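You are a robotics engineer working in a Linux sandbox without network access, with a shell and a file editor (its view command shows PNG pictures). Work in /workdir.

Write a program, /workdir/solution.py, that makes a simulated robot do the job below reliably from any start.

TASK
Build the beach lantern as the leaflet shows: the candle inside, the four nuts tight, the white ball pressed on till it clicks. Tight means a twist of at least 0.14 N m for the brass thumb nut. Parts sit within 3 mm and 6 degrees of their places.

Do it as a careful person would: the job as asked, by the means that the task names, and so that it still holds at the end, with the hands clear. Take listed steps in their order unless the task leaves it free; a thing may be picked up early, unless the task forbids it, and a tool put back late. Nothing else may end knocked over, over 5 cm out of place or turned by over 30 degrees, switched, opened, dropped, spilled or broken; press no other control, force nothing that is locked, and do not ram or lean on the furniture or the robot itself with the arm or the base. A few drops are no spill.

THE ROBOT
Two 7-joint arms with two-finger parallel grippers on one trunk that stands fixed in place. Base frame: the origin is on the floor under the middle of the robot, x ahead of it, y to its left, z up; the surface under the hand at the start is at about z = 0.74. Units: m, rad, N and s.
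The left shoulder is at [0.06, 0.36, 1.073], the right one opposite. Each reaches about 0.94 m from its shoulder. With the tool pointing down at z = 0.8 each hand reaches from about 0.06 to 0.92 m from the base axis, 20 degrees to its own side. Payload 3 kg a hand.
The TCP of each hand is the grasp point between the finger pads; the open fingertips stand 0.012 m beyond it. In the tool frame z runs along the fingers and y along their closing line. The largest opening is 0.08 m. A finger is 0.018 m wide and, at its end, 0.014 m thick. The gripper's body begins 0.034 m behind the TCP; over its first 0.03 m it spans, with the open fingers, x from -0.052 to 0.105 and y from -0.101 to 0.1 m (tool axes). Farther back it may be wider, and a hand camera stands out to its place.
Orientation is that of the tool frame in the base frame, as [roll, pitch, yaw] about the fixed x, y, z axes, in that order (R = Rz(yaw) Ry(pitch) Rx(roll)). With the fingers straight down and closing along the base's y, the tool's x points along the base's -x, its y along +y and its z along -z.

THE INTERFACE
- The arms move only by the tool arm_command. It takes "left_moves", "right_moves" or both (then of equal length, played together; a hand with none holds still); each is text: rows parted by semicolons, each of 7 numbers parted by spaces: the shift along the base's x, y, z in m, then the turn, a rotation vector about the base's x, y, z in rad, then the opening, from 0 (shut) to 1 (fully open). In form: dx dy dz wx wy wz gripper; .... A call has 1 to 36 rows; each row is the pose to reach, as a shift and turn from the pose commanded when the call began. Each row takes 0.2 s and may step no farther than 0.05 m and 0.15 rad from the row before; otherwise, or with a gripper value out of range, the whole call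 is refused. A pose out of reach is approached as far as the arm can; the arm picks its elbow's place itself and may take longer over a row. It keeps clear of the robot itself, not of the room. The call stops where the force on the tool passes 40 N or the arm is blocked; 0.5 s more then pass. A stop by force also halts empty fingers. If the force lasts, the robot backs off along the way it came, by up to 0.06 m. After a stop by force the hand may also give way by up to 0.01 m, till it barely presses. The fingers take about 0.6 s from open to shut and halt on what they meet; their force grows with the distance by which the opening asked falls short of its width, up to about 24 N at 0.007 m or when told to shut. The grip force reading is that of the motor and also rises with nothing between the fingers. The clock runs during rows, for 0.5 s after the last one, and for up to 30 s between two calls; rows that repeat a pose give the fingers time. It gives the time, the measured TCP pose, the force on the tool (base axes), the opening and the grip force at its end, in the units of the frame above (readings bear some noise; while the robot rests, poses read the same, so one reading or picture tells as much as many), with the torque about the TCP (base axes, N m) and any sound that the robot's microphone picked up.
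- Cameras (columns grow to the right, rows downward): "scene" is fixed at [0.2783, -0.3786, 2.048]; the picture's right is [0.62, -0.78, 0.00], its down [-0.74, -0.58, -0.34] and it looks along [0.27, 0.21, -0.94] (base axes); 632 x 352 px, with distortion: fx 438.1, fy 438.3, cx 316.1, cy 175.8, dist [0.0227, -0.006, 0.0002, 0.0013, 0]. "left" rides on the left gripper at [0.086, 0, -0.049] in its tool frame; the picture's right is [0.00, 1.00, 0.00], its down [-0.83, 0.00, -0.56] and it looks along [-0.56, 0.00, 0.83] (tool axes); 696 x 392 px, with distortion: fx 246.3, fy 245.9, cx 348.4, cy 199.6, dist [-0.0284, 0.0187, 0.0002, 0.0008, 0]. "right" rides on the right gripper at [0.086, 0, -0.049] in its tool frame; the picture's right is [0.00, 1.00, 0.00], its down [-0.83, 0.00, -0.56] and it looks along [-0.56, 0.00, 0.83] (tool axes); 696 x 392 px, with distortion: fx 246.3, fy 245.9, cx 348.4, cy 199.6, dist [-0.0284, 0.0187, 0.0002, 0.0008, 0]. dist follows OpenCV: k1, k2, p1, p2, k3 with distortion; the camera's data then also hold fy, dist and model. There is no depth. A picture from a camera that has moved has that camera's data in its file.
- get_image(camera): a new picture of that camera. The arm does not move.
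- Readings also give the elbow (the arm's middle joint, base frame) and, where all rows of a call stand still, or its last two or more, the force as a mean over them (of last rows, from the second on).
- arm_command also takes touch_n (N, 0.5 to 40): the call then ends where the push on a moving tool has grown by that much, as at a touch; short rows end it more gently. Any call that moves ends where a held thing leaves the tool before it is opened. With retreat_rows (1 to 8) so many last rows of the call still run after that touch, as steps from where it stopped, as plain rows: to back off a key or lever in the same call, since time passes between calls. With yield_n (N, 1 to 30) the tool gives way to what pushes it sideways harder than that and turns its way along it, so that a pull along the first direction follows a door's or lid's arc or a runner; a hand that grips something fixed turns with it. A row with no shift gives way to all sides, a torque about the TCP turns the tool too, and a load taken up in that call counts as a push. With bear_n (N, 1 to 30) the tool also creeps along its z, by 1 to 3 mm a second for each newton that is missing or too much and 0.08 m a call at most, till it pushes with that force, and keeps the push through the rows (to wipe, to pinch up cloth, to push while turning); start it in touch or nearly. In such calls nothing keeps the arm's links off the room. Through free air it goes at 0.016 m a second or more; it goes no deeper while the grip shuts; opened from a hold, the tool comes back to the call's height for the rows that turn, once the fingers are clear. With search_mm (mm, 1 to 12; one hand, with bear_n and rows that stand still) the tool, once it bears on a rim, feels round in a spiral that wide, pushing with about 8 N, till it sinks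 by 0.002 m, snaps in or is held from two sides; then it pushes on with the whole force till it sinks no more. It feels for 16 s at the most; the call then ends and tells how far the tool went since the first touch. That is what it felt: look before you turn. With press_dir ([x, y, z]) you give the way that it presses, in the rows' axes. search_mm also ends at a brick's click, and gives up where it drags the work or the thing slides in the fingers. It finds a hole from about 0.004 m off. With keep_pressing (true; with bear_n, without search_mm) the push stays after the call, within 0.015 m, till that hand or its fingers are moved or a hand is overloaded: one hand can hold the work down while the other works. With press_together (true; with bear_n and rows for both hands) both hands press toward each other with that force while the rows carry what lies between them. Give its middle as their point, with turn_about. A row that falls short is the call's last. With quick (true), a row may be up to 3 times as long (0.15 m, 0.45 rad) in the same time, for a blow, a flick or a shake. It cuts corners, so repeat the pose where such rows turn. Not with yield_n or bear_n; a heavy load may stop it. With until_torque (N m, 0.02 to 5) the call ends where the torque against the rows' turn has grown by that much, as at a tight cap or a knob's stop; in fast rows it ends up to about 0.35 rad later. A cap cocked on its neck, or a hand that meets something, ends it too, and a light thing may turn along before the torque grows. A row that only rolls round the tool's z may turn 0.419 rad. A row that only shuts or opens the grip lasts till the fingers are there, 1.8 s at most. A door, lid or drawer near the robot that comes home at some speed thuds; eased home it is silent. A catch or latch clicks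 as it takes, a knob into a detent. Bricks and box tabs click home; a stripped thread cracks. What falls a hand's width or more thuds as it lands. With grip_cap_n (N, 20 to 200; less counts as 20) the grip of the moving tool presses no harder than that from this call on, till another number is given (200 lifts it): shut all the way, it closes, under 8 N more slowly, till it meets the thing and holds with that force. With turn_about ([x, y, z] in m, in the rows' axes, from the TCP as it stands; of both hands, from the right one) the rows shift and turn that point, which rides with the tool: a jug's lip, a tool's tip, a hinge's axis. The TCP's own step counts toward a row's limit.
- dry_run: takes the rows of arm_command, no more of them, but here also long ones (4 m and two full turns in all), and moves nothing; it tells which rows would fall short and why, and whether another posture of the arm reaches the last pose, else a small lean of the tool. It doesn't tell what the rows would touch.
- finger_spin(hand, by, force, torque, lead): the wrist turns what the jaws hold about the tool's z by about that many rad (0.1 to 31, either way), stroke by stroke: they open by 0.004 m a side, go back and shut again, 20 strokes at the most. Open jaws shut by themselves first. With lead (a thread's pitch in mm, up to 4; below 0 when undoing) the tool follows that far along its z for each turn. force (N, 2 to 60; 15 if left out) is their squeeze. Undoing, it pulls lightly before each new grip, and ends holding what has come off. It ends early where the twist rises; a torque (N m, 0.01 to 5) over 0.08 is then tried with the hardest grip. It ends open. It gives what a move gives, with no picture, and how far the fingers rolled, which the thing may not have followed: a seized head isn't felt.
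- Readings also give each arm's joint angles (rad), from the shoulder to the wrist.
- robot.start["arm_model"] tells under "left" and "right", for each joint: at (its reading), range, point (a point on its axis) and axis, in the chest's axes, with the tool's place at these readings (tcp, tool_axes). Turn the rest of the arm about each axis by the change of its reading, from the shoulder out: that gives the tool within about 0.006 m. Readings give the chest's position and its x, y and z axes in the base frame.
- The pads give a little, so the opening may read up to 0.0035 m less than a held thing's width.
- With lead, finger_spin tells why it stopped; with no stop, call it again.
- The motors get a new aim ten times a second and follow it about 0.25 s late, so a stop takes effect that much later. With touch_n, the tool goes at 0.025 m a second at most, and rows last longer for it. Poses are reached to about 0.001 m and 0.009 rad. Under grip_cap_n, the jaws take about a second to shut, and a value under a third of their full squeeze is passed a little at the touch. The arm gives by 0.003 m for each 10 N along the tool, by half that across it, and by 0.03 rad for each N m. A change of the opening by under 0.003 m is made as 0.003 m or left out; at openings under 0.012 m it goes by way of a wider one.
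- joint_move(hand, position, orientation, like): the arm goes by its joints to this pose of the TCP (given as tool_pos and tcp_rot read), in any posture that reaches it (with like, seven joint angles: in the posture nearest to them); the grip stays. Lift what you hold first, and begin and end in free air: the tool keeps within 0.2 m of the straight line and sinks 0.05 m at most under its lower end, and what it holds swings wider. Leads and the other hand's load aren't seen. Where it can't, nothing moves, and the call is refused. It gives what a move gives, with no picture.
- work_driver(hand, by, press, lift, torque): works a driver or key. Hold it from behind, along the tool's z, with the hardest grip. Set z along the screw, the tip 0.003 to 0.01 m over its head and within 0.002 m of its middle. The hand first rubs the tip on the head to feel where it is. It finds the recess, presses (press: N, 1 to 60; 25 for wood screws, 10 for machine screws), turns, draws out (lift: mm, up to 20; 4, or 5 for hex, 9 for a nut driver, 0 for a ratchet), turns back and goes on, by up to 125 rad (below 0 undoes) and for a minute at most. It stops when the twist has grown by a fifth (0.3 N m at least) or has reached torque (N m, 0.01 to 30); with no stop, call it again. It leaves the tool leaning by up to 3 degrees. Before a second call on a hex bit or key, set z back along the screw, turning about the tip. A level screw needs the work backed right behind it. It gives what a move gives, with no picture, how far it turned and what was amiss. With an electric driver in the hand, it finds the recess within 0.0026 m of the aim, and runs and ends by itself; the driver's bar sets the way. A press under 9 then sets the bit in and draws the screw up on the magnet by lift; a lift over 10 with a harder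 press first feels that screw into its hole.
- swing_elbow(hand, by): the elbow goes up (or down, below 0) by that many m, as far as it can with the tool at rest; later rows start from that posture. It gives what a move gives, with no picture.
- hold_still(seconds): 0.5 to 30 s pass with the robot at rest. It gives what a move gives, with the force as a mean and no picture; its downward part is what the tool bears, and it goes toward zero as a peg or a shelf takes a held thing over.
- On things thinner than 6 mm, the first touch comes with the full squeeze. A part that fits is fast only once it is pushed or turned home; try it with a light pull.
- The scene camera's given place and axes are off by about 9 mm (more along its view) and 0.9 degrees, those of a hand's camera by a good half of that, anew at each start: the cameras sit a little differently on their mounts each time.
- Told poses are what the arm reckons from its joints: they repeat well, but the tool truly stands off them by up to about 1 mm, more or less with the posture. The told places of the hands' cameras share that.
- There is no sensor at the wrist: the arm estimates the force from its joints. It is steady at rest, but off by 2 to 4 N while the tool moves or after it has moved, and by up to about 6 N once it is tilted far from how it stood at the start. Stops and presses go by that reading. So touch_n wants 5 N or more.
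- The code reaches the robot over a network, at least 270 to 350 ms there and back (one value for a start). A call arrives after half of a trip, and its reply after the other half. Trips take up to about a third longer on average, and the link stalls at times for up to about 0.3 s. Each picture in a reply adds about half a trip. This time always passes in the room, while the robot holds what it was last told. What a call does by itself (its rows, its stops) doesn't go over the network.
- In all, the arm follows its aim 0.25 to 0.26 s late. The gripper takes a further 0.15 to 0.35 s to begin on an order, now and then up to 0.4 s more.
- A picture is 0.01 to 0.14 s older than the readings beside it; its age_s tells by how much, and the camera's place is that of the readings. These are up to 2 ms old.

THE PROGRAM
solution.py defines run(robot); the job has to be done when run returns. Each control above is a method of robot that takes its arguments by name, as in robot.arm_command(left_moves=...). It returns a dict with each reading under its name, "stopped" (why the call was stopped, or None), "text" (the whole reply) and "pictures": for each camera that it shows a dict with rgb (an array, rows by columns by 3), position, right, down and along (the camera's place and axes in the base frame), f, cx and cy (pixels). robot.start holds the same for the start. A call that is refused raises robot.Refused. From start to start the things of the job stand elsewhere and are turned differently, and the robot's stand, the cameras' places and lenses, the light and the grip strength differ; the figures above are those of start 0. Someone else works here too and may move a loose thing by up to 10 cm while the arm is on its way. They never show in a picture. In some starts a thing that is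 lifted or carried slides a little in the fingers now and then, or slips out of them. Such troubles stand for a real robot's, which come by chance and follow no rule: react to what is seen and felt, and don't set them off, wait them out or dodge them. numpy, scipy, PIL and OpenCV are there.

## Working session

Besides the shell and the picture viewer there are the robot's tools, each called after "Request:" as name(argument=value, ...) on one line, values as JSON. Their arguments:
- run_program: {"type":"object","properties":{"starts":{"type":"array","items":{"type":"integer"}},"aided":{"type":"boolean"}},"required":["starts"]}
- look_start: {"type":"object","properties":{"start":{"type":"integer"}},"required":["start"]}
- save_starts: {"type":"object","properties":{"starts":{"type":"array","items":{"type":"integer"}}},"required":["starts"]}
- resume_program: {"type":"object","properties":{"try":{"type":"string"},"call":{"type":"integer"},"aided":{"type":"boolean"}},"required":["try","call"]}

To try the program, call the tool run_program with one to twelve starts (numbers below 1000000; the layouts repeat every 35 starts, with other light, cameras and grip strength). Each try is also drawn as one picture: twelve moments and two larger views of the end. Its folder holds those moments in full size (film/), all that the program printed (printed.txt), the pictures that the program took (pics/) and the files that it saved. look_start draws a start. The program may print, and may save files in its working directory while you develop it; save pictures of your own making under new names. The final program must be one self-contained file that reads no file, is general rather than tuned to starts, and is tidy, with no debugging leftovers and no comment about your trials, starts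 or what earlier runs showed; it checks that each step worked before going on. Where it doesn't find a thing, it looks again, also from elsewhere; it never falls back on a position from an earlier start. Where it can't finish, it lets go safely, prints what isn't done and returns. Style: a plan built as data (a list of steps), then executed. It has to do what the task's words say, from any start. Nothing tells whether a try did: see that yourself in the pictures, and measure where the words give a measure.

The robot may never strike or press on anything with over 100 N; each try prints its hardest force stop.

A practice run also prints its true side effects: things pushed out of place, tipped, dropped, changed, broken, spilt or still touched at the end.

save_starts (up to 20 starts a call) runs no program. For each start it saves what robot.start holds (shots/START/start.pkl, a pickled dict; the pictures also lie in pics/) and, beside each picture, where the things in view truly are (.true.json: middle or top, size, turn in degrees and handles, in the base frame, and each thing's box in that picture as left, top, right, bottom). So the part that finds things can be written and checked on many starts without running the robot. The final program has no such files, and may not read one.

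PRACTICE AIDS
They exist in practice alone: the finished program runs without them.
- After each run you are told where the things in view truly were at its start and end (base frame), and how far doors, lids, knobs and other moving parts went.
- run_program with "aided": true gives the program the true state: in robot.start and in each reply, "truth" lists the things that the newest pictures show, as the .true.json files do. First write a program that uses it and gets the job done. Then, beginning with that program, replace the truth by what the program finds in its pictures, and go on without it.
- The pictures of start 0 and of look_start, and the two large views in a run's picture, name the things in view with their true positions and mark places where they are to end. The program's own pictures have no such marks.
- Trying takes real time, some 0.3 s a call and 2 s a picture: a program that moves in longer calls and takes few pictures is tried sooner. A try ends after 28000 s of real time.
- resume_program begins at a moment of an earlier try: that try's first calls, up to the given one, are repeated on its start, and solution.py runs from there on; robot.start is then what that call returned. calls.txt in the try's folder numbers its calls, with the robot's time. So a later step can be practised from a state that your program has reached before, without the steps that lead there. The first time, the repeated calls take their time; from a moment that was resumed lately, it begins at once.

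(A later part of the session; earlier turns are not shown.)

```bash
cd /workdir; cat src/30_vision.py src/35_search.py
```

```text
# ---------------------------------------------------------------------------------------------
# Pictures and edge fitting
# ---------------------------------------------------------------------------------------------

def camera_pose(picture):
    left, _, right = np.linalg.svd(np.array([picture[k] for k in ("right", "down", "along")]).T)
    return pose(picture["position"], left @ right)


class View:
    """A hand camera's picture, with the places that it was taken from."""

    def __init__(self, picture, arm):
        self.arm = arm
        self.gap = arm.gap
        self.held = arm.held and replace(arm.held)
        self.light = (np.asarray(picture["rgb"], np.float32) / 255) ** 2.2
        self.told = camera_pose(picture)
        self.tool = self.told @ inverse(arm.mount)
        self.focal = np.array([picture["f"], picture.get("fy", picture["f"])])
        self.centre = np.array([picture["cx"], picture["cy"]])
        self.distortion = picture.get("dist", np.zeros(5))

    @property
    def camera(self):
        return self.told @ self.arm.mount_error

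    def pixels(self, points):
        """Where points in the camera's frame show; far off the picture if they are behind it."""
        k1, k2, p1, p2, k3 = self.distortion
        x, y = (np.clip(points[..., k] / np.maximum(points[..., 2], 1e-4), -3, 3) for k in (0, 1))
        r2 = x * x + y * y
        radial = 1 + r2 * (k1 + r2 * (k2 + r2 * k3))
        bent = np.stack([x * radial + 2 * p1 * x * y + p2 * (r2 + 2 * x * x),
                         y * radial + p1 * (r2 + 2 * y * y) + 2 * p2 * x * y], axis=-1)
        return np.where((r2 < 4)[..., None], bent * self.focal + self.centre, -1e4)

    def project(self, points):
        return self.pixels(carry(inverse(self.camera), points))

    def inside(self, pixels, border=4):
        return ((pixels > border) & (pixels < np.array(self.light.shape[1::-1]) - 1 - border)).all(axis=-1)

    @cached_property
    def fingers(self):
        return [(solid, self.tool) for solid in finger_solids(self.gap, 0.003)]

    @cached_property
    def hand(self):
        """The fingers and what they hold."""
        return self.fingers + (self.held.bodies(self.tool) if self.held else [])

    @cached_property
    def wood(self):
        """The colour of the table, in linear light and of unit length."""
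        pixels = self.project(grid(TABLE, (0.4, 0.84), (-0.5, 0.33), 0.01))
        colours = unit(sample(self.light, pixels)[self.inside(pixels)])
        return unit(np.median(np.vstack([colours] + [self.arm.wood] * 150), axis=0))

    def tint(self, name):
        """How surely each pixel has the named colour."""
        log = np.log(cv2.GaussianBlur(self.light, (0, 0), 0.7) / self.wood.astype(np.float32) + 0.003) / 2.2
        red, yellow = log[..., 0] - log[..., 1], log[..., 1] - log[..., 2]
        dark = ramp(np.median(log[..., 1]) - log[..., 1], 0.8, 1.2) * ramp(red, 0, 0.1)
        return {"blue": ramp(-yellow, 0.4, 0.6),
                "green": ramp(-red, 0.15, 0.35) * ramp(yellow - red, 0.05, 0.2) * ramp(yellow, -0.5, -0.35),
                "pale": ramp(-red - yellow, 0.08, 0.25) * ramp(red, -0.4, -0.3),
                "brass": np.maximum(ramp(yellow, 0.15, 0.5), dark),
                "copper": ramp(red, 0.15, 0.35),
                "beech": ramp(red, 0, 0.06) * ramp(-red, -0.2, -0.12)}[name]

    def clear_of(self, bodies):
        """A mask that is zero where the bodies show."""
        mask = np.ones(self.light.shape[:2], np.uint8)
        for solid, place in bodies:
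            points = carry(inverse(self.camera) @ place, solid.wire)
            pixels = self.pixels(points)
            pixels = pixels[pixels[:, 0] > -1e3]
            if len(pixels):
                cv2.fillConvexPoly(mask, cv2.convexHull(pixels.round().astype(np.int32)), 0)
        return cv2.erode(mask, np.ones((5, 5)))


def ramp(values, low, high):
    return np.clip((values - low) / (high - low), 0, 1)


def grid(z, xs, ys, cell):
    return np.stack(np.meshgrid(np.arange(*xs, cell), np.arange(*ys, cell), [z], indexing="ij"), axis=-1)[:, :, 0]


def sample(image, pixels, how=cv2.INTER_LINEAR):
    pixels = pixels.astype(np.float32)
    return cv2.remap(image, pixels[..., 0], pixels[..., 1], how)


class Sighting:
    """One shape in one view; frame(x) gives its pose in the camera's frame for the unknowns x."""

    def __init__(self, view, shape, frame, blockers=()):
        self.view, self.shape, self.frame, self.blockers = view, shape, frame, blockers
        self.points = self.found = self.normals = self.contrast = None

    def predict(self, x):
        """Works out where the unhidden edges should show, and their outward normals."""
        view, frame = self.view, self.frame(x)
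        points, tangents, outward = self.shape.outline(inverse(frame)[:3, 3])
        pixels = view.pixels(carry(frame, points))
        use = view.inside(pixels, 6)
        for solid, place in self.view.fingers + list(self.blockers):
            camera = inverse(place) @ view.camera
            use &= ~solid.hides(camera[:3, 3], carry(camera @ frame, points), 0.0008)
        points, pixels = points[use], pixels[use]
        along = view.pixels(carry(frame, points + 1e-4 * tangents[use])) - pixels
        normals = unit(along[:, ::-1] * (1, -1))
        off = view.pixels(carry(frame, points + 1e-4 * outward[use])) - pixels
        self.points, self.normals = points, normals * np.sign(dot(off, normals))[:, None]
        return pixels

    def strength(self, pixels, offsets):
        """How strong an edge lies at each offset along the normals."""
        line = pixels[:, None] + self.normals[:, None] * offsets[None, :, None]
        across = (self.normals[:, ::-1] * (1, -1))[:, None]
        inner, outer = (sum(sample(self.view.light, line + side * self.normals[:, None] + k * across,
                                   cv2.INTER_CUBIC) for k in (-0.8, 0, 0.8)) / 3 for side in (-0.5, 0.5))
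        brightness = np.linalg.norm(inner, axis=-1).mean(axis=1) + 0.01
        step = (inner - outer) / brightness[:, None, None]
        if self.shape.tone is not None:
            return np.maximum(step @ self.shape.tone, 0)
        # Grain and shadows only change how much of the wood's colour there is, so that counts less.
        wood = self.view.wood
        return np.linalg.norm(step - 0.8 * (step @ wood)[..., None] * wood, axis=-1)

    def search(self, x, window):
        """Finds the edge that lies best within so many pixels of each predicted one."""
        pixels = self.predict(x)
        if not len(pixels):
            self.found, self.contrast = pixels, np.zeros(0)
            return
        offsets = np.arange(-window - 1.5, window + 1.51, 0.25)
        strength = self.strength(pixels, offsets)
        peaks = (strength >= ndimage.maximum_filter1d(strength, 5, axis=1)) & (np.abs(offsets) <= window)
        best = (strength * peaks * np.exp(-0.5 * (offsets / window) ** 2)).argmax(axis=1)
        rows = np.arange(len(best))
        self.contrast = strength[rows, best] * peaks[rows, best]
        weight = np.maximum(strength - 0.6 * self.contrast[:, None], 0) * (np.abs(offsets - offsets[best, None]) <= 1.5)
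        self.found = pixels + self.normals * (weight @ offsets / (weight.sum(axis=1) + 1e-9))[:, None]

    @property
    def strong(self):
        return self.contrast > EDGE_FLOOR

    def misses(self, x):
        """Pixels between the predicted and the found edges."""
        return dot(self.view.pixels(carry(self.frame(x), self.points)) - self.found, self.normals)

    def support(self, x):
        """How clearly the edges show; the few that run across the picture count as much as all together."""
        clear = ramp(self.contrast, 0, 0.15) * (np.abs(self.misses(x)) < 1.2)
        crosswise = self.normals[:, 1] ** 2
        return clear @ crosswise / (crosswise.sum() + 1e-6) + clear.sum() / max(1, len(clear))


class Fit:
    """Fits unknowns, known to be zero within their spreads, to the edges of some sightings.

    One more unknown takes up the part of a pixel by which all outlines seem swollen or shrunk.
    """

    def __init__(self, sightings, spreads, windows=(5, 3, 2, 1.5), start=None):
        spreads = np.append(spreads, 0.3)
        x = np.zeros(len(spreads)) if start is None else np.append(start, 0)

        def misses(values):
            return [s.misses(values[:-1]) + values[-1] for s in sightings]

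        for window in windows:
            for sighting in sightings:
                sighting.search(x[:-1], window)
            strong = np.concatenate([s.strong for s in sightings])
            miss = np.concatenate(misses(x))
            slopes = np.array([(np.concatenate(misses(x + 1e-6 * e)) - miss) / 1e-6 for e in np.eye(len(x))]).T
            step = np.zeros(len(x))
            for scale in np.geomspace(window, max(0.6, window / 3), 6):
                weight = strong / (1 + ((miss + slopes @ step) / scale) ** 2) ** 2
                information = slopes.T @ (slopes * weight[:, None]) + np.diag(spreads ** -2)
                step = -np.linalg.solve(information, slopes.T @ (weight * miss) + x / spreads ** 2)
            x = x + step
        self.x = x[:-1]
        self.surprise = ((x / spreads) ** 2).sum()
        agreeing = [s.strong & (np.abs(miss) < 0.9) for s, miss in zip(sightings, misses(x))]
        self.count = int(sum(a.sum() for a in agreeing))
        self.share = self.count / max(1, sum(len(a) for a in agreeing))
        self.shares = [a.mean() if len(a) else 0.0 for a in agreeing]


# ---------------------------------------------------------------------------------------------
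# Searching the table
# ---------------------------------------------------------------------------------------------

CELL = 0.002


def from_above(views, images, masks, points):
    """The mean, over the views, of what their images show at the points; near views count more."""
    total = weights = 0
    for view, image, mask in zip(views, images, masks):
        pixels = view.project(points)
        weight = sample(mask.astype(np.float32), pixels) * 0.1 / ((points - view.camera[:3, 3]) ** 2).sum(axis=-1)
        total, weights = total + weight * sample(image.astype(np.float32), pixels), weights + weight
    return total / (weights + 0.05)


def stencil(marks, yaw, cell):
    """A filter that takes the mean round an outline, and in its holes, from the mean within it."""
    reach = int(np.linalg.norm(marks[0][:, :2], axis=1).max() / cell) + 7
    zones = np.zeros((2 * reach + 1, 2 * reach + 1), np.uint8)
    for k, loop in enumerate(marks):
        cells = carry(upright(0, 0, 0, yaw), loop)[:, 1::-1] / cell + reach
        cv2.fillPoly(zones, [(cells * 16).round().astype(np.int32)], 2 if k else 1, shift=4)
    away = ndimage.distance_transform_edt(zones == 0)
    others = [zone / zone.sum() for zone in ((away > 1.2) & (away < 5.2), zones == 2) if zone.any()]
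    return ((zones == 1) / (zones == 1).sum() - np.mean(others, axis=0)).astype(np.float32)


def matches(image, points, marks, yaws, cell):
    """Scores and poses at which an image from above matches the marks, best first."""
    scores = np.empty((len(yaws), *image.shape), np.float32)
    for k, yaw in enumerate(yaws):
        scores[k] = cv2.filter2D(image.astype(np.float32), -1, stencil(marks, yaw, cell), borderType=cv2.BORDER_REPLICATE)
    found = []
    for k, yaw in enumerate(yaws):
        tops = cv2.dilate(scores.take(range(k - 4, k + 5), axis=0, mode="wrap").max(axis=0), np.ones((9, 9)))
        found += [(scores[k, i, j], upright(*points[i, j] - marks[0][0, 2] * UP, yaw))
                  for i, j in np.argwhere((scores[k] == tops) & (tops > 0.05))]
    return sorted(found, key=lambda pair: -pair[0])


def candidates(views, kind, bounds, bodies=(), yaws=None):
    """Scores and poses of the places that have a kind's colour in its outline, best first."""
    points = grid(TABLE + kind.rest + kind.marks[0][0, 2], *bounds, CELL)
    masks = [view.clear_of(view.hand + list(bodies)) for view in views]
    tint = from_above(views, (view.tint(kind.tint) for view in views), masks, points)
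    if yaws is None:
        yaws = np.arange(0, 2 * np.pi / kind.turns, 0.06) if kind.turns else [0.0]
    return matches(tint, points, kind.marks, yaws, CELL)


def likeliest(views, kind, bounds, yaws=None):
    """The pose of a large thing that has to be there."""
    for _, place in candidates(views, kind, bounds, yaws=yaws):
        return place
    raise Trouble(f"the {kind.name} is not to be seen")


def refine(views, kind, place, spreads, windows=(5, 3, 2, 1.5), bodies=()):
    """Fits a standing part's pose to the views; the spreads go along and about its own axes."""
    fit = Fit([Sighting(view, kind.shape, lambda x, seen=inverse(view.camera) @ place: seen @ twist(x), bodies)
               for view in views], spreads, windows)
    return place @ twist(fit.x), fit


def refine_together(views, parts, about, spreads, windows, around):
    """Fits one level shift and turn, about a pose, to parts that stand fast together."""
    def sighting(view, part):
        seen, offset = inverse(view.camera) @ about, inverse(about) @ part.place
        blockers = [body for other in around if other is not part and other.kind is not BASE for body in other.bodies()]
        return Sighting(view, part.kind.shape, lambda x: seen @ upright(x[0], x[1], 0, x[2]) @ offset, blockers)

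    fit = Fit([sighting(view, part) for view in views for part in parts], spreads, windows)
    return about @ upright(fit.x[0], fit.x[1], 0, fit.x[2]) @ inverse(about), fit


def refine_held(view, kind, place):
    """A held part's pose in the tool's frame: about as it was, or else slid down and swung."""
    tool = inverse(view.camera) @ view.tool
    down = -view.tool[2, :3]

    def attempt(start, spreads, windows):
        sighting = Sighting(view, kind.shape, lambda x: tool @ twist(x) @ start)
        fit = Fit([sighting], spreads, windows)
        return sighting.support(fit.x) - 0.01 * fit.surprise, twist(fit.x) @ start

    middle = Part(kind, place).middle
    lever = np.cross(middle, down)[1]
    swings = np.sign(lever) * np.arange(0, 0.3, 0.07) if abs(lever) > 0.012 else [0]
    options = [attempt(place, (0.0007, 0.0005, 0.0004, 0.006, min(kind.sway, 0.006), 0.006), (4, 3, 2, 1.5))]
    for slide, swing in itertools.product(np.arange(0, 0.02, 0.003), swings):
        start = twist((0, 0, 0, 0, swing, 0)) @ shifted(place, slide * down)
        if carry(start, kind.shape.wire)[:, 2].min() < FINGER_TIP - 0.001:
            score, found = attempt(start, (0.0015, 0.0005, 0.002, 0.006, kind.sway, 0.006), (6, 4, 3, 2, 1.5))
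            options.append((score - 0.05 - 3 * abs(slide) - abs(swing), found))
    return max(options, key=lambda option: option[0])[1]


def bore_darkness(views, place):
    """How much darker than the face round it a nut's bore looks, where a view sees a face."""
    scores = []
    for view, (height, outward) in itertools.product(views, ((NUT.shape.height, 1), (0, -1))):
        rings = view.project(carry(place, [circle(radius, height, sides=12) for radius in (0.001, 0.0058)]))
        if outward * unit(view.camera[:3, 3] - place[:3, 3]) @ place[:3, 2] > 0.35 and view.inside(rings).all():
            bore, face = np.median(sample(view.light, rings).sum(axis=-1), axis=1)
            scores.append(np.clip(1 - bore / (face + 1e-6), -0.3, 1))
    return sum(scores) / (len(scores) + 0.5)


def refine_nut(views, place, bodies):
    """The best fit of a nut that stands about there, or else leans or lies on its side."""
    def best(starts, spreads):
        fits = [refine(views, NUT, start, spreads, NUT.windows, bodies) for start in starts]
        return max(((fit.share + 0.5 * bore_darkness(views, found), found, fit) for found, fit in fits),
                   key=lambda option: option[0])

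    x, y = place[:2, 3]
    score, *standing = best([upright(x, y, TABLE + z) for z in (0, STRIP.shape.height)], (0.008, 0.008, *NUT.play))
    if score > 1:
        return standing
    middle = pose(-NUT.shape.height / 2 * UP)
    starts = [resting(NUT, upright(x, y, 0, yaw) @ twist((0, 0, 0, 0, lean, 0)) @ middle)
              for lean in (0.55, QUARTER) for yaw in np.arange(12) * np.pi / 6]
    toppled_score, *toppled = best(starts, (0.004, 0.004, 0.001, 0.1, 0.1, FIXED))
    return toppled if toppled_score > score + 0.12 and not Part(NUT, toppled[0]).stands else standing


def refine_found(views, kind, place, bodies):
    """The best fit of a part whose colour shows about there."""
    if kind is NUT:
        return refine_nut(views, place, bodies)
    seen = replace(kind, shape=kind.crown or kind.shape)

    def best(starts, play):
        return max((refine(views, seen, start, (0.008, 0.008, *play), kind.windows, bodies) for start in starts),
                   key=lambda pair: pair[1].share)

    if kind is POST:
        return best([by_grooves(views, shifted(place, -drop * UP)) for drop in (0, POST.rest)], kind.play)
    found, fit = best([place], kind.play)
    if kind is PANE and 0.3 < fit.share < 0.8:
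        # A pane that has dropped back into its rack may ride on one end of the slot.
        raised, raised_fit = best([found @ twist((-0.09 * pitch, 0, 0.008, 0, pitch, 0)) for pitch in (-0.17, 0.17)],
                                  (*ASKEW, 0.1))
        if raised_fit.share > fit.share + 0.15:
            return raised, raised_fit
    return found, fit


def find(views, kind, count, bounds, bodies):
    """Up to so many poses at which both the colour and the edges of a kind of part show."""
    found = []
    options = candidates(views, kind, bounds, bodies, yaws=[0.0] if kind is POST else None)
    for score, place in options[:36 if kind is PANE else count + 3]:
        if score > (0.08 if kind is PANE else max(0.3, 0.4 * options[0][0])):
            near = [view for view in views if view.inside(view.project(place[:3, 3]), 10)]
            near = sorted(near, key=lambda view: apart(view.camera, place))[:10] or views[:1]
            hiding = [(solid, at) for solid, at in bodies if apart(at, place) < 0.15]
            place, fit = refine_found(near, kind, place, hiding)
            if fit.share > (0.5 if kind is PANE else 0.45):
                found.append((fit.share + (kind is not PANE) * score, place))
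    chosen = []
    for _, place in sorted(found, key=lambda pair: -pair[0]):
        if all(apart(place, other) > (0.04 if kind is PANE else 0.015) for other in chosen):
            chosen.append(place)
    return chosen[:count]


def by_grooves(views, place):
    """A post's pose from the pattern on its top, turned so that the grooves face its x and y."""
    x, y, z = carry(place, POST.shape.height * UP)
    points = grid(z, (x - 0.02, x + 0.02), (y - 0.02, y + 0.02), 0.0005)
    blues = [view.light[..., 2] for view in views]
    images = (np.minimum(blue / (np.percentile(sample(blue, view.project(points)), 93) + 1e-3), 1)
              for blue, view in zip(blues, views))
    top = from_above(views, images, [view.clear_of(view.hand) for view in views], points)
    options = matches(top, points, POST_TOP, np.arange(0, 2 * np.pi, 0.05), 0.0005)
    return options[0][1] if options else place


def calibrate(views, plates):
    """Fits each camera's true place on its hand together with the places of the blue plates."""
    arms = list(dict.fromkeys(view.arm for view in views))

    def frame(view, number):
        own, plate = 6 * arms.index(view.arm), 6 * (len(arms) + number)
        return lambda x: inverse(view.told @ twist(x[own:own + 6])) @ plates[number][1] @ twist(x[plate:plate + 6])

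    spreads = [0.01] * 6 * len(arms) + [0.02, 0.02, 0.0002, 0.001, 0.001, 0.1] * len(plates)
    start = None
    for some in ([view for view in views if view.tool[2, 3] > 1], views, views):
        fit = Fit([Sighting(view, kind.shape, frame(view, k)) for view in some for k, (kind, _) in enumerate(plates)],
                  spreads, (14, 10, 6, 4, 2, 1.5), start)
        start = fit.x
    for k, arm in enumerate(arms):
        arm.mount_error = twist(fit.x[6 * k:6 * k + 6])
    return fit


def table_bounds(views):
    """The table's front edge and its right and left edges: the strongest long lines near them."""
    points = grid(TABLE, (0.2, 1.0), (-0.72, 0.54), CELL)
    masks = [view.clear_of(view.hand) for view in views]
    seen = from_above(views, masks, masks, points)
    colour = np.dstack([np.log(from_above(views, [view.light[..., k] for view in views], masks, points)
                               / (seen + 1e-3) + 0.01) for k in range(3)])
    colour[seen < 0.6] = np.nan

    def edge(strips, places, low, high):
        change = np.linalg.norm(np.nan_to_num(strips[4:] - strips[:-4]).mean(axis=1), axis=-1)
        places = places[2:-2]
        return places[(change * (places > low) * (places < high)).argmax()]

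    xs, ys = points[:, 0, 0], points[0, :, 1]
    lengthwise = colour[xs > 0.4].swapaxes(0, 1)
    return (edge(colour[:, np.abs(ys) < 0.4], xs, 0.2, 0.42),
            edge(lengthwise, ys, -0.72, -0.45), edge(lengthwise, ys, 0.28, 0.54))


def find_leaflet(views):
    """The leaflet's pose: its edges tell how far off it stands, and its white foot how far aside."""
    place = likeliest(views, LEAFLET, ((0.6, 1.1), (-0.45, 0.35)), np.linspace(-0.15, 0.15, 11))
    masks = [view.clear_of(view.hand) for view in views]
    ys = np.arange(-0.4, 0.4, CELL)
    for _ in range(2):
        place, _ = refine(views, LEAFLET, place, (0.02, 0.003, FIXED, FIXED, FIXED, 0.05), (12, 8, 5, 3, 2))
        foot = carry(place, np.c_[np.full(len(ys), 0.002), ys, np.full(len(ys), 0.003)])[None]
        white = from_above(views, (view.tint("pale") for view in views), masks, foot)[0]
        place = place @ pose((0, ys[ndimage.uniform_filter1d(white, int(0.418 / CELL)).argmax()], 0))
    return place


def find_strip(views, leaflet):
    """The pose of the low wooden strip in front of the leaflet, or None."""
    x, y = leaflet[:2, 3]
    for _, place in candidates(views, STRIP, ((0.6, x), (y - 0.15, y + 0.15)), Part(LEAFLET, leaflet).bodies(),
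                               np.linspace(-0.5, 0.5, 21))[:1]:
        place, fit = refine(views, STRIP, place, (0.005, 0.005, FIXED, FIXED, FIXED, 0.05))
        return place if fit.share > 0.6 else None
```

```bash
cd /workdir; cat src/40_arm.py src/50_scene.py
```

```text
# ---------------------------------------------------------------------------------------------
# The arms
# ---------------------------------------------------------------------------------------------

PITCH_MM = 0.8


class Arm:
    """One arm, with what is known of its tool and its camera."""

    def __init__(self, robot, name):
        self.robot, self.name = robot, name
        self.side = 1 if name == "left" else -1
        self.shoulder = np.array([0.06, 0.36 * self.side, 1.073])
        self.home = stance((0.38, 0.38 * self.side, 1.05))
        self.gate = stance((0.55, 0.34 * self.side, 1.05))      # here a twist of the arm hardly moves its elbow
        self.mount_error = np.eye(4)
        self.wood = unit(np.array([1.0, 0.62, 0.27]))
        self.bias = np.eye(4)
        self.opening = FULL_OPENING
        self.held = None
        self.source = None      # the tool pose at which it took what it holds
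        self.heard = ""
        self.note(robot.start)
        self.tool = self.reading
        # Small differences from the usual mount are only the readings' noise.
        offset = (inverse(self.reading @ MOUNT) @ camera_pose(robot.start["pictures"][name]))[:3, 3]
        self.mount = MOUNT @ pose(offset * (np.abs(offset) > 0.0025))

    def note(self, reply):
        self.reply = reply
        self.reading = pose(reply[self.name + "_tool_pos"],
                            Rotation.from_euler("xyz", reply[self.name + "_tcp_rot"]).as_matrix())
        self.gap = reply[self.name + "_finger_gap"]
        self.joints = np.array(reply[self.name + "_joint angles"])
        self.heard += reply.get("heard") or ""

    def look(self):
        """Takes a picture; its camera data also tell best where the tool stands."""
        view = View(self.robot.get_image(camera=self.name)["pictures"][self.name], self)
        self.tool = view.tool
        self.bias = inverse(self.reading) @ view.tool
        return view

    def azimuth(self, tool):
        return np.arctan2(*(tool[:3, 3] - self.shoulder)[1::-1])

    def wrist_turn(self, tool):
        """How far the wrist is turned from the middle of its range."""
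        yaw = np.arctan2(-tool[0, 1], tool[1, 1])
        return wrapped(yaw - self.azimuth(tool) + self.side * QUARTER / 2)

    def stretch(self, tool):
        """Distance from the shoulder to the wrist."""
        axis = tool[:3, 2]
        flange = tool[:3, 3] - 0.207 * axis - self.shoulder
        return np.linalg.norm(flange - 0.088 * unit(flange - axis * (flange @ axis)))

    def elbow_y(self, tool):
        """About where the elbow is at a pose; a turn of the wrist takes it along a little."""
        flange = tool @ pose(-0.207 * UP)
        return (flange[1, 3] - 0.44 * np.sin(self.azimuth(flange))
                - 0.022 * (self.wrist_turn(tool) - self.side * QUARTER / 2))

    def strain(self, tool):
        """How awkward a pose is, and the way up from it; infinite where the arm can't take it."""
        stretch = max(self.stretch(tool), self.stretch(shifted(tool, (0.99 - tool[2, 3]) * UP)))
        wrist = abs(self.wrist_turn(tool))
        lean = tool[:2, 2]
        outward, sideways = lean @ turn(self.azimuth(tool) * UP)[:2, :2]
        if (stretch > 0.71 or self.stretch(tool) < 0.25 or wrist > 2.65
                or outward < -0.16 or abs(sideways) > 0.45 or self.side * tool[1, 3] < -0.16):
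            return np.inf
        return 15 * max(0, stretch - 0.65) + 0.12 * max(0, wrist - 0.8) ** 2 + 2.5 * np.linalg.norm(lean) + abs(sideways)

    def vantage(self, place, height):
        """A point at the height, about over a place, that is within easy reach and away from the walls."""
        x, y = min(place[0, 3], 0.74), self.side * np.clip(self.side * place[1, 3], -0.13, 0.4)
        offset = np.array([x, y]) - self.shoulder[:2]
        return np.append(self.shoulder[:2] + unit(offset) * np.clip(np.linalg.norm(offset), 0.46, 0.7), height)

    def line(self, start, goal, step):
        """Poses from start to goal, no farther apart than step; the wrist keeps to its range."""
        yaws = [self.wrist_turn(p) + self.azimuth(p) - self.side * QUARTER / 2 for p in (start, goal)]
        lean, last_lean = (turn(-yaw * UP) @ p[:3, :3] for yaw, p in zip(yaws, (start, goal)))
        swing, shift = turn_vector(last_lean @ lean.T), goal[:3, 3] - start[:3, 3]
        angle = np.hypot(yaws[1] - yaws[0], np.linalg.norm(swing))
        count = max(1, int(np.ceil(max(np.linalg.norm(shift) / step, angle / 0.13))))
        return [pose(start[:3, 3] + k * shift,
                     turn((yaws[0] + k * (yaws[1] - yaws[0])) * UP) @ turn(k * swing) @ lean)
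                for k in np.arange(1, count + 1) / count]

    def play(self, poses, **options):
        """Runs one call through the poses and tells whether it was stopped."""
        rows = [(*(p[:3, 3] - self.tool[:3, 3]), *turn_vector(p[:3, :3] @ self.tool[:3, :3].T),
                 self.opening / FULL_OPENING) for p in poses]
        text = "; ".join(" ".join(f"{value:.5f}" for value in row) for row in rows)
        self.note(self.robot.arm_command(**{self.name + "_moves": text}, **options))
        stopped = bool(self.reply["stopped"])
        self.tool = self.reading @ self.bias if stopped or "bear_n" in options else poses[-1]
        return stopped

    def follow(self, poses, **options):
        """Runs through any number of poses and tells whether it was stopped."""
        while poses:
            turned_by = np.cumsum([np.linalg.norm(turn_vector(b[:3, :3] @ a[:3, :3].T))
                                   for a, b in zip([self.tool] + poses, poses[:36])])
            count = int((turned_by < 3).sum())
            if self.play(poses[:count], **options):
                return True
            poses = poses[count:]
        return False

    def go(self, *goals, step=0.04, first=()):
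        """Moves through free air along straight lines, resting at each goal."""
        poses = list(first)
        for goal in goals:
            poses += self.line(poses[-1] if poses else self.tool, goal, step) + [goal]
        if self.follow(poses):
            raise Trouble(f"the {self.name} hand was stopped on its way")
        if np.linalg.norm((self.reading @ self.bias - self.tool)[:3, 3]) > 0.006:
            self.tool = self.reading @ self.bias
            raise Trouble(f"the {self.name} hand fell short")

    def twist_for(self, goal):
        """By how much the upper arm's two roll joints are set too far against each other for a goal.

        That swings the elbow aside; when the arm reaches far, it should keep a little inward.
        """
        wanted = -self.side * np.clip(2 * (apart(goal, pose(self.shoulder)) - 0.55), 0, 0.3)
        return self.joints[0] - self.joints[2] - wanted

    def untwist(self, goal):
        excess = self.twist_for(goal)
        if abs(excess) > 0.15:
            with contextlib.suppress(self.robot.Refused):
                self.note(self.robot.joint_move(
                    hand=self.name, position=list(self.reply[self.name + "_tool_pos"]),
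                    orientation=list(self.reply[self.name + "_tcp_rot"]),
                    like=(self.joints + 0.65 * excess * np.array([-1, 0, 1, 0, 0, 0, 0])).tolist()))
                self.tool = self.reading @ self.bias

    def aim(self, place):
        """The tool pose that brings the held part into a place.

        The wrist can't make very small turns, so then the part's underside alone is aimed.
        """
        tool = place @ inverse(self.held.place)
        if np.linalg.norm(turn_vector(tool[:3, :3] @ self.tool[:3, :3].T)) < 0.012:
            return pose(place[:3, 3] - self.tool[:3, :3] @ self.held.place[:3, 3], self.tool[:3, :3])
        return tool

    def holds(self):
        """Whether the fingers still have what they took."""
        return self.held is not None and 0.4 * self.held.kind.width < self.gap < self.held.kind.width + 0.005

    def feel(self, goal, step=0.004, force=6):
        """Moves gently to the goal and tells whether it touched something on the way."""
        return self.follow(self.line(self.tool, goal, step) + [goal], touch_n=force)

    def set_fingers(self, opening):
        self.opening = opening
        self.play([self.tool])

    def spin(self, angle, torque, floor):
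        """Screws the nut between the fingers down, and rolls the open hand back, no lower than the floor.

        Gives the angle that the fingers went, and whether the twist reached the torque.
        """
        rotation = self.tool[:3, :3]
        self.note(self.robot.finger_spin(hand=self.name, by=float(angle), force=45, torque=torque, lead=PITCH_MM))
        rolled, tight = abs(self.reply.get("fingers rolled", 0)), "torque asked for" in (self.reply["stopped"] or "")
        self.opening = NUT.opening
        x, y, z = self.look().tool[:3, 3]
        self.go(pose((x, y, max(z, floor)), rotation))
        return rolled, tight


# ---------------------------------------------------------------------------------------------
# What stands where, and how much room that leaves
# ---------------------------------------------------------------------------------------------

class Clutter:
    """Bodies, each a solid with its pose, made ready for clearance checks."""

    def __init__(self, bodies):
        self.bodies = [(solid, inverse(place)) for solid, place in bodies]
        wires = [carry(place, solid.wire) for solid, place in bodies]
        self.boxes = np.array([(wire.min(axis=0), wire.max(axis=0)) for wire in wires])
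        self.points = np.vstack(wires)

    def room(self, other, frame, most=0.03):
        """The gap between these bodies and the others, which are placed at the frame."""
        return min(self.gap_to(carry(frame, other.points), most),
                   other.gap_to(carry(inverse(frame), self.points), most))

    def gap_to(self, points, most):
        points = points[((points > self.boxes.min(axis=(0, 1)) - most) & (points < self.boxes.max(axis=(0, 1)) + most)).all(axis=1)]
        if len(points):
            near = ((self.boxes[:, 0] - most < points.max(axis=0)) & (self.boxes[:, 1] + most > points.min(axis=0))).all(axis=1)
            for k in np.flatnonzero(near):
                solid, into = self.bodies[k]
                most = min(most, solid.distance(carry(into, points)).min())
        return most


def fixed_together(solids):
    return [(solid, np.eye(4)) for solid in solids]


class Scene:
    """The lantern so far, base first, and the loose parts and the fixtures, as last seen."""

    def __init__(self):
        self.lantern, self.loose, self.fixtures = [], [], []
        self.bounds = None
        self.failed = []        # tool poses from which a part could not be taken

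    def furnish(self, views):
        """Finds the table's edges, the leaflet and the walls."""
        front, right, left = table_bounds(views)
        leaflet = find_leaflet(views)
        back = leaflet[0, 3] + 0.2
        self.bounds = (front, back - 0.01), (right, left)
        self.fixtures = Part(LEAFLET, leaflet).bodies() + fixed_together(
            [box((front, back), (right - 0.1, right - 0.005), (TABLE, 1.3)),
             box((back, back + 0.1), (right, left), (TABLE, 1.3))])
        strip = find_strip(views, leaflet)
        if strip is not None:
            self.fixtures += Part(STRIP, strip).bodies()

    def add_racks(self):
        """Takes the racks to lie under the rows of posts and panes."""
        for kind, half_width, overhang, height in ((POST, 0.018, 0.03, 0.01), (PANE, 0.057, 0.03, 0.02)):
            row = np.array([part.place[:2, 3] for part in self.of_kind(kind)])
            if len(row) > 1:
                along = np.linalg.svd(row - row.mean(axis=0))[2][0]
                self.fixtures.append((slab(np.ptp(row @ along) / 2 + overhang, half_width, 0, height),
                                      upright(*row.mean(axis=0), TABLE, np.arctan2(along[1], along[0]))))

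    def identify(self, views, held=()):
        """Finds the lantern and the loose parts afresh; each hides its place from those after it."""
        if self.lantern:
            self.find_lantern(views, [np.eye(4)], self.lantern_guesses(views))
        self.loose = []
        for kind in (BASE, FRAME, POST, PANE, HOOD, CANDLE, CUP, NUT, BALL):
            missing = self.missing(kind, held)
            for place in find(views, kind, missing, self.bounds, self.screens()) if missing else []:
                if not self.on_lantern(place):
                    self.loose.append(Part(kind, place))

    def screens(self, without=None):
        """The leaflet and the parts that may hide others."""
        parts = self.lantern + [part for part in self.loose if part is not without and part.kind is not FRAME]
        return self.fixtures[:1] + [body for part in parts for body in part.bodies()]

    def missing(self, kind, held=()):
        return kind.count - sum(part.kind is kind for part in [*self.lantern, *self.loose, *held])

    def on_lantern(self, place):
        return bool(self.lantern) and np.abs((inverse(self.origin) @ place)[:2, 3]).max() < 0.06

    def lantern_guesses(self, views):
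        """Moves that would bring the lantern's uppermost blue plate to where such a plate shows."""
        plate = [part for part in self.lantern if part.kind.tint == "blue"][-1]
        for _, place in candidates(views, replace(plate.kind, rest=plate.place[2, 3] - TABLE), self.bounds)[:3]:
            yield from (way @ inverse(level(plate.place)) for way in ways_round(plate.kind, place))

    def find_lantern(self, views, likely, unlikely):
        """Corrects the lantern's place, starting from guesses at how it has been moved."""
        def attempt(change):
            parts = [Part(part.kind, change @ part.place) for part in self.lantern]
            near = sorted(views, key=lambda view: apart(view.camera, parts[0].place))[:4]
            correction, fit = refine_together(near, [part for part in parts if part.kind is not PANE], parts[0].place,
                                              (0.005, 0.005, 0.06), (8, 5, 3, 2, 1.5), parts)
            return fit.share - 0.02 * abs(yaw_of(change)), correction @ change

        results = [attempt(change) for change in likely]
        if max(share for share, _ in results) < 0.62:
            results += [attempt(change) for change in unlikely]
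        share, change = max(results, key=lambda pair: pair[0])
        if share < 0.42:
            raise Trouble("the lantern is not to be seen")
        self.move_lantern(change)

    def shows_filled(self, views, seat):
        """Whether the views show a part in the seat."""
        _, fit = refine(views, seat.kind, self.origin @ seat.place, (0.001, 0.001, 0.001, FIXED, FIXED, FIXED),
                        (3, 2, 1.5), [body for part in self.lantern if part is not seat.part for body in part.bodies()])
        return fit.share > seat.sure

    def begin_lantern(self, base):
        self.loose.remove(base)
        base.place = upright(*base.place[:2, 3], TABLE, yaw_of(base.place))
        self.lantern = [base] + [Part(ROD, base.place @ upright(*rod, 0)) for rod in RODS]

    def move_lantern(self, change):
        for part in self.lantern:
            part.place = change @ part.place

    @property
    def origin(self):
        """The frame in which the seats are given."""
        return self.lantern[0].place

    def of_kind(self, kind):
        return [part for part in self.loose if part.kind is kind]

    def top(self):
        """The height of the tallest part."""
        return max([TABLE + ROD_TOP] + [part.place[2, 3] + part.kind.shape.height for part in self.lantern])

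    def bodies(self, without=None):
        return self.fixtures + [body for part in self.lantern + self.loose if part is not without for body in part.bodies()]

    def misgiving(self, tool):
        """How often a part could not be taken from about this pose."""
        return sum(apart(tool, other) < 0.015 and np.abs(tool - other).max() < 0.4 for other in self.failed)
```

```bash
cd /workdir; cat src/55_planning.py
```

```text
# ---------------------------------------------------------------------------------------------
# Choosing grips, places and ways
# ---------------------------------------------------------------------------------------------

HAND_BODY = Clutter(fixed_together(HAND))


class Judge:
    """Rates tool poses for taking or leaving one part: lower is better, infinite won't do."""

    def __init__(self, scene, part):
        self.clutter = Clutter(scene.bodies(without=part))
        self.fingers = Clutter(fixed_together(finger_solids(part.kind.opening)))
        self.wall = scene.bounds[1][0]
        self.known = {}

    def rate(self, arm, tool):
        key = (arm, (tool.round(4) + 0.0).tobytes())
            elbow_room = arm.elbow_y(tool) - self.wall
            self.known[key] = arm.strain(tool) + (30 * max(0, 0.17 - elbow_room) if elbow_room > 0.125 else np.inf)
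            if self.known[key] < np.inf:
                self.known[key] += self.crowding(tool)

    def crowding(self, tool):
        room = min(self.clutter.room(HAND_BODY, tool), carry(tool, HAND_BODY.points)[:, 2].min() - TABLE)
        if room < 0.004:
            return np.inf
        finger_room = self.clutter.room(self.fingers, shifted(tool, 0.003 * UP), 0.012)
        return np.inf if finger_room < 0.002 else 20 * max(0, 0.02 - room) + 40 * (0.012 - finger_room)


@dataclass
class Transfer:
    """Which arm takes which part by which grip, and the pose in which it leaves it."""

    cost: float
    arm: Arm
    part: Part
    grip: np.ndarray
    goal: np.ndarray


def leverage(kind, grip):
    """How far from the part's middle a grip holds it; a shift aside counts extra."""
    return np.linalg.norm(grip[:3, 3] - kind.shape.height / 2 * UP) + 0.25 * np.linalg.norm(grip[:2, 3])


def best_transfer(scene, arms, parts, grips, goals):
    """The easiest way to bring one of the parts, by one of the grips, into one of the poses, or None."""
    best = Transfer(np.inf, None, None, None, None)
    for part in parts:
        judge = Judge(scene, part)
        least = min(leverage(part.kind, grip) for grip in grips)
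        takes = [(arm.strain(part.settled @ grip), arm, grip) for arm in arms for grip in grips]
        for strain, arm, grip in sorted(takes, key=lambda take: take[0]):
            if strain >= best.cost:
                break
            tool = part.settled @ grip
            cost = judge.rate(arm, tool) + 40 * (leverage(part.kind, grip) - least) + scene.misgiving(tool)
            for goal in goals if cost < best.cost else []:
                total = cost + judge.rate(arm, goal @ grip) + 0.1 * abs(arm.wrist_turn(goal @ grip) - arm.wrist_turn(tool))
                if total < best.cost:
                    best = Transfer(total, arm, part, grip, goal)
    return best if best.arm else None


def best_righting(scene, arms, part):
    """The best way to tip a toppled part toward upright, so that it drops onto its foot when let go, or None."""
    judge = Judge(scene, part)
    leaves = [stance(spot[:3, 3] + 0.018 * UP, yaw, tilt)
              for spot in free_spots(scene, part) for yaw in np.arange(12) * np.pi / 6 for tilt in TILTS]
    best = Transfer(np.inf, None, None, None, None)
    for arm, half_turns, askew, tilt in itertools.product(arms, (0, 1), (0, 0.15, -0.15, 0.3, -0.3), TILTS):
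        take = stance(part.middle, np.arctan2(*part.place[1::-1, 2]) + half_turns * np.pi + askew, tilt)
        take = take @ pose(min(0, (part.middle[2] - TABLE - lowest_grip(tilt)) / np.cos(tilt)) * UP)
        cost = judge.rate(arm, take) + 3 * abs(askew) + scene.misgiving(take)
        grip = inverse(part.place) @ take
        for leave in leaves if cost < best.cost else []:
            goal = leave @ inverse(grip)
            total = cost + judge.rate(arm, leave) + 7 * np.arccos(min(1, abs(goal[2, 2])))
            if total < best.cost:
                best = Transfer(total, arm, part, grip, resting(part.kind, goal))
    return best if best.arm else None


def free_spots(scene, part, site=None):
    """A few places on the table, not far off, with room all round for a small part."""
    (front, _), (right, left) = scene.bounds
    points = grid(TABLE, (max(front + 0.08, 0.38), 0.74), (right + 0.16, left - 0.1), 0.02).reshape(-1, 3)
    reach = np.linalg.norm(part.kind.shape.wire[:, :2], axis=1).max()
    bodies = scene.bodies(without=part) + ([] if site is None else Part(BASE, site).bodies())
    others = np.vstack([carry(place, solid.wire) for solid, place in bodies])
    tall = others[:, 2] > TABLE + 0.04
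    room, hand_room = (cKDTree(some[:, :2]).query(points[:, :2])[0] for some in (others, others[tall]))
    cost = (np.linalg.norm(points - part.place[:3, 3], axis=1)
            + 8 * np.maximum(0, 0.05 + reach - room) + 4 * np.maximum(0, 0.12 - hand_room))
    spots = []
    for k in np.argsort(cost):
        spot = pose(points[k])
        if len(spots) < 6 and room[k] > max(reach + 0.025, 0.065) and all(apart(spot, other) > 0.05 for other in spots):
            spots.append(spot)
    return spots


def building_sites(scene, base):
    """Poses for the base, best first, each with the small parts that are in the way there."""
    small = [part for part in scene.loose if part.kind.turns == 0]
    heavy = Clutter(scene.fixtures + [body for part in scene.loose if part not in [base, *small] for body in part.bodies()])
    plate = BASE.shape.solids[0]
    footprint = Clutter(fixed_together([plate]))
    radii = np.array([part.kind.shape.wire[:, 0].max() for part in small])
    centres = np.array([part.place[:3, 3] for part in small]) + 0.01 * UP
    front = scene.bounds[0][0]
    here = level(base.place)
    places = [here] + [upright(*point, yaw) for point in grid(TABLE, (0.44, 0.64), (-0.1, 0.06), 0.01).reshape(-1, 3)
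                       for yaw in yaw_of(here) + np.arange(-3, 3) * QUARTER / 6]
    sites = []
    for place in places:
        rods = carry(place, square(0.047, 0))
        reach = np.hypot(rods[:, 0] - 0.06, np.abs(rods[:, 1]) + 0.36).max()
        if reach < 0.75 and np.abs(rods[:, 1]).max() < 0.15 and rods[:, 0].min() > front + 0.05:
            room = heavy.room(footprint, place, 0.06)
            gaps = plate.distance(carry(inverse(place), centres)) - radii
            if room > (0.012 if place is not here else -np.inf):
                cost = (10 * max(0, reach - 0.7) + 20 * (0.06 - room) + 0.3 * (place is not here)
                        + 3 * np.linalg.norm(place[:2, 3] - (0.52, -0.02))
                        + np.interp(gaps, (0.03, 0.06), (0.7, 0)).sum())
                sites.append((cost, place, [part for part, gap in zip(small, gaps) if gap < 0.03]))
    return [site[1:] for site in sorted(sites, key=lambda site: site[0])]


def clear_way(scene, arm, goal, floor):
    """Waypoints up, across and down to the goal, with all that the hand holds above the floor."""
    held = arm.held.bodies() if arm.held else []
    hand = Clutter(fixed_together(HAND + finger_solids(arm.opening)) + held)
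    clutter = Clutter(scene.bodies())
    ends = arm.tool, goal
    hang = max(end[2, 3] - carry(end, hand.points)[:, 2].min() for end in ends)
    lowest = max(floor + hang, min(end[2, 3] for end in ends))
    for margin in (0.02, 0.008, 0.003):
        for height in np.arange(lowest, 1.12, 0.02):
            first, last = (shifted(end, max(0, height - end[2, 3]) * UP) for end in ends)
            needed = min(margin, *(0.8 * clutter.room(hand, end) for end in (first, last)))
            for back in (0, 0.08, 0.16) if needed > min(margin, 0.009) - 1e-6 else ():
                turning = [shifted(end, -back * heading(arm.azimuth(end))) for end in (first, last)]
                way = [first] + turning * (back > 0) + [last]
                poses = [p for a, b in zip(way, way[1:]) for p in arm.line(a, b, 0.02)]
                if all(clutter.room(hand, p) >= needed for p in poses):
                    return way + [goal]
    raise Trouble(f"there is no clear way for the {arm.name} hand")
```

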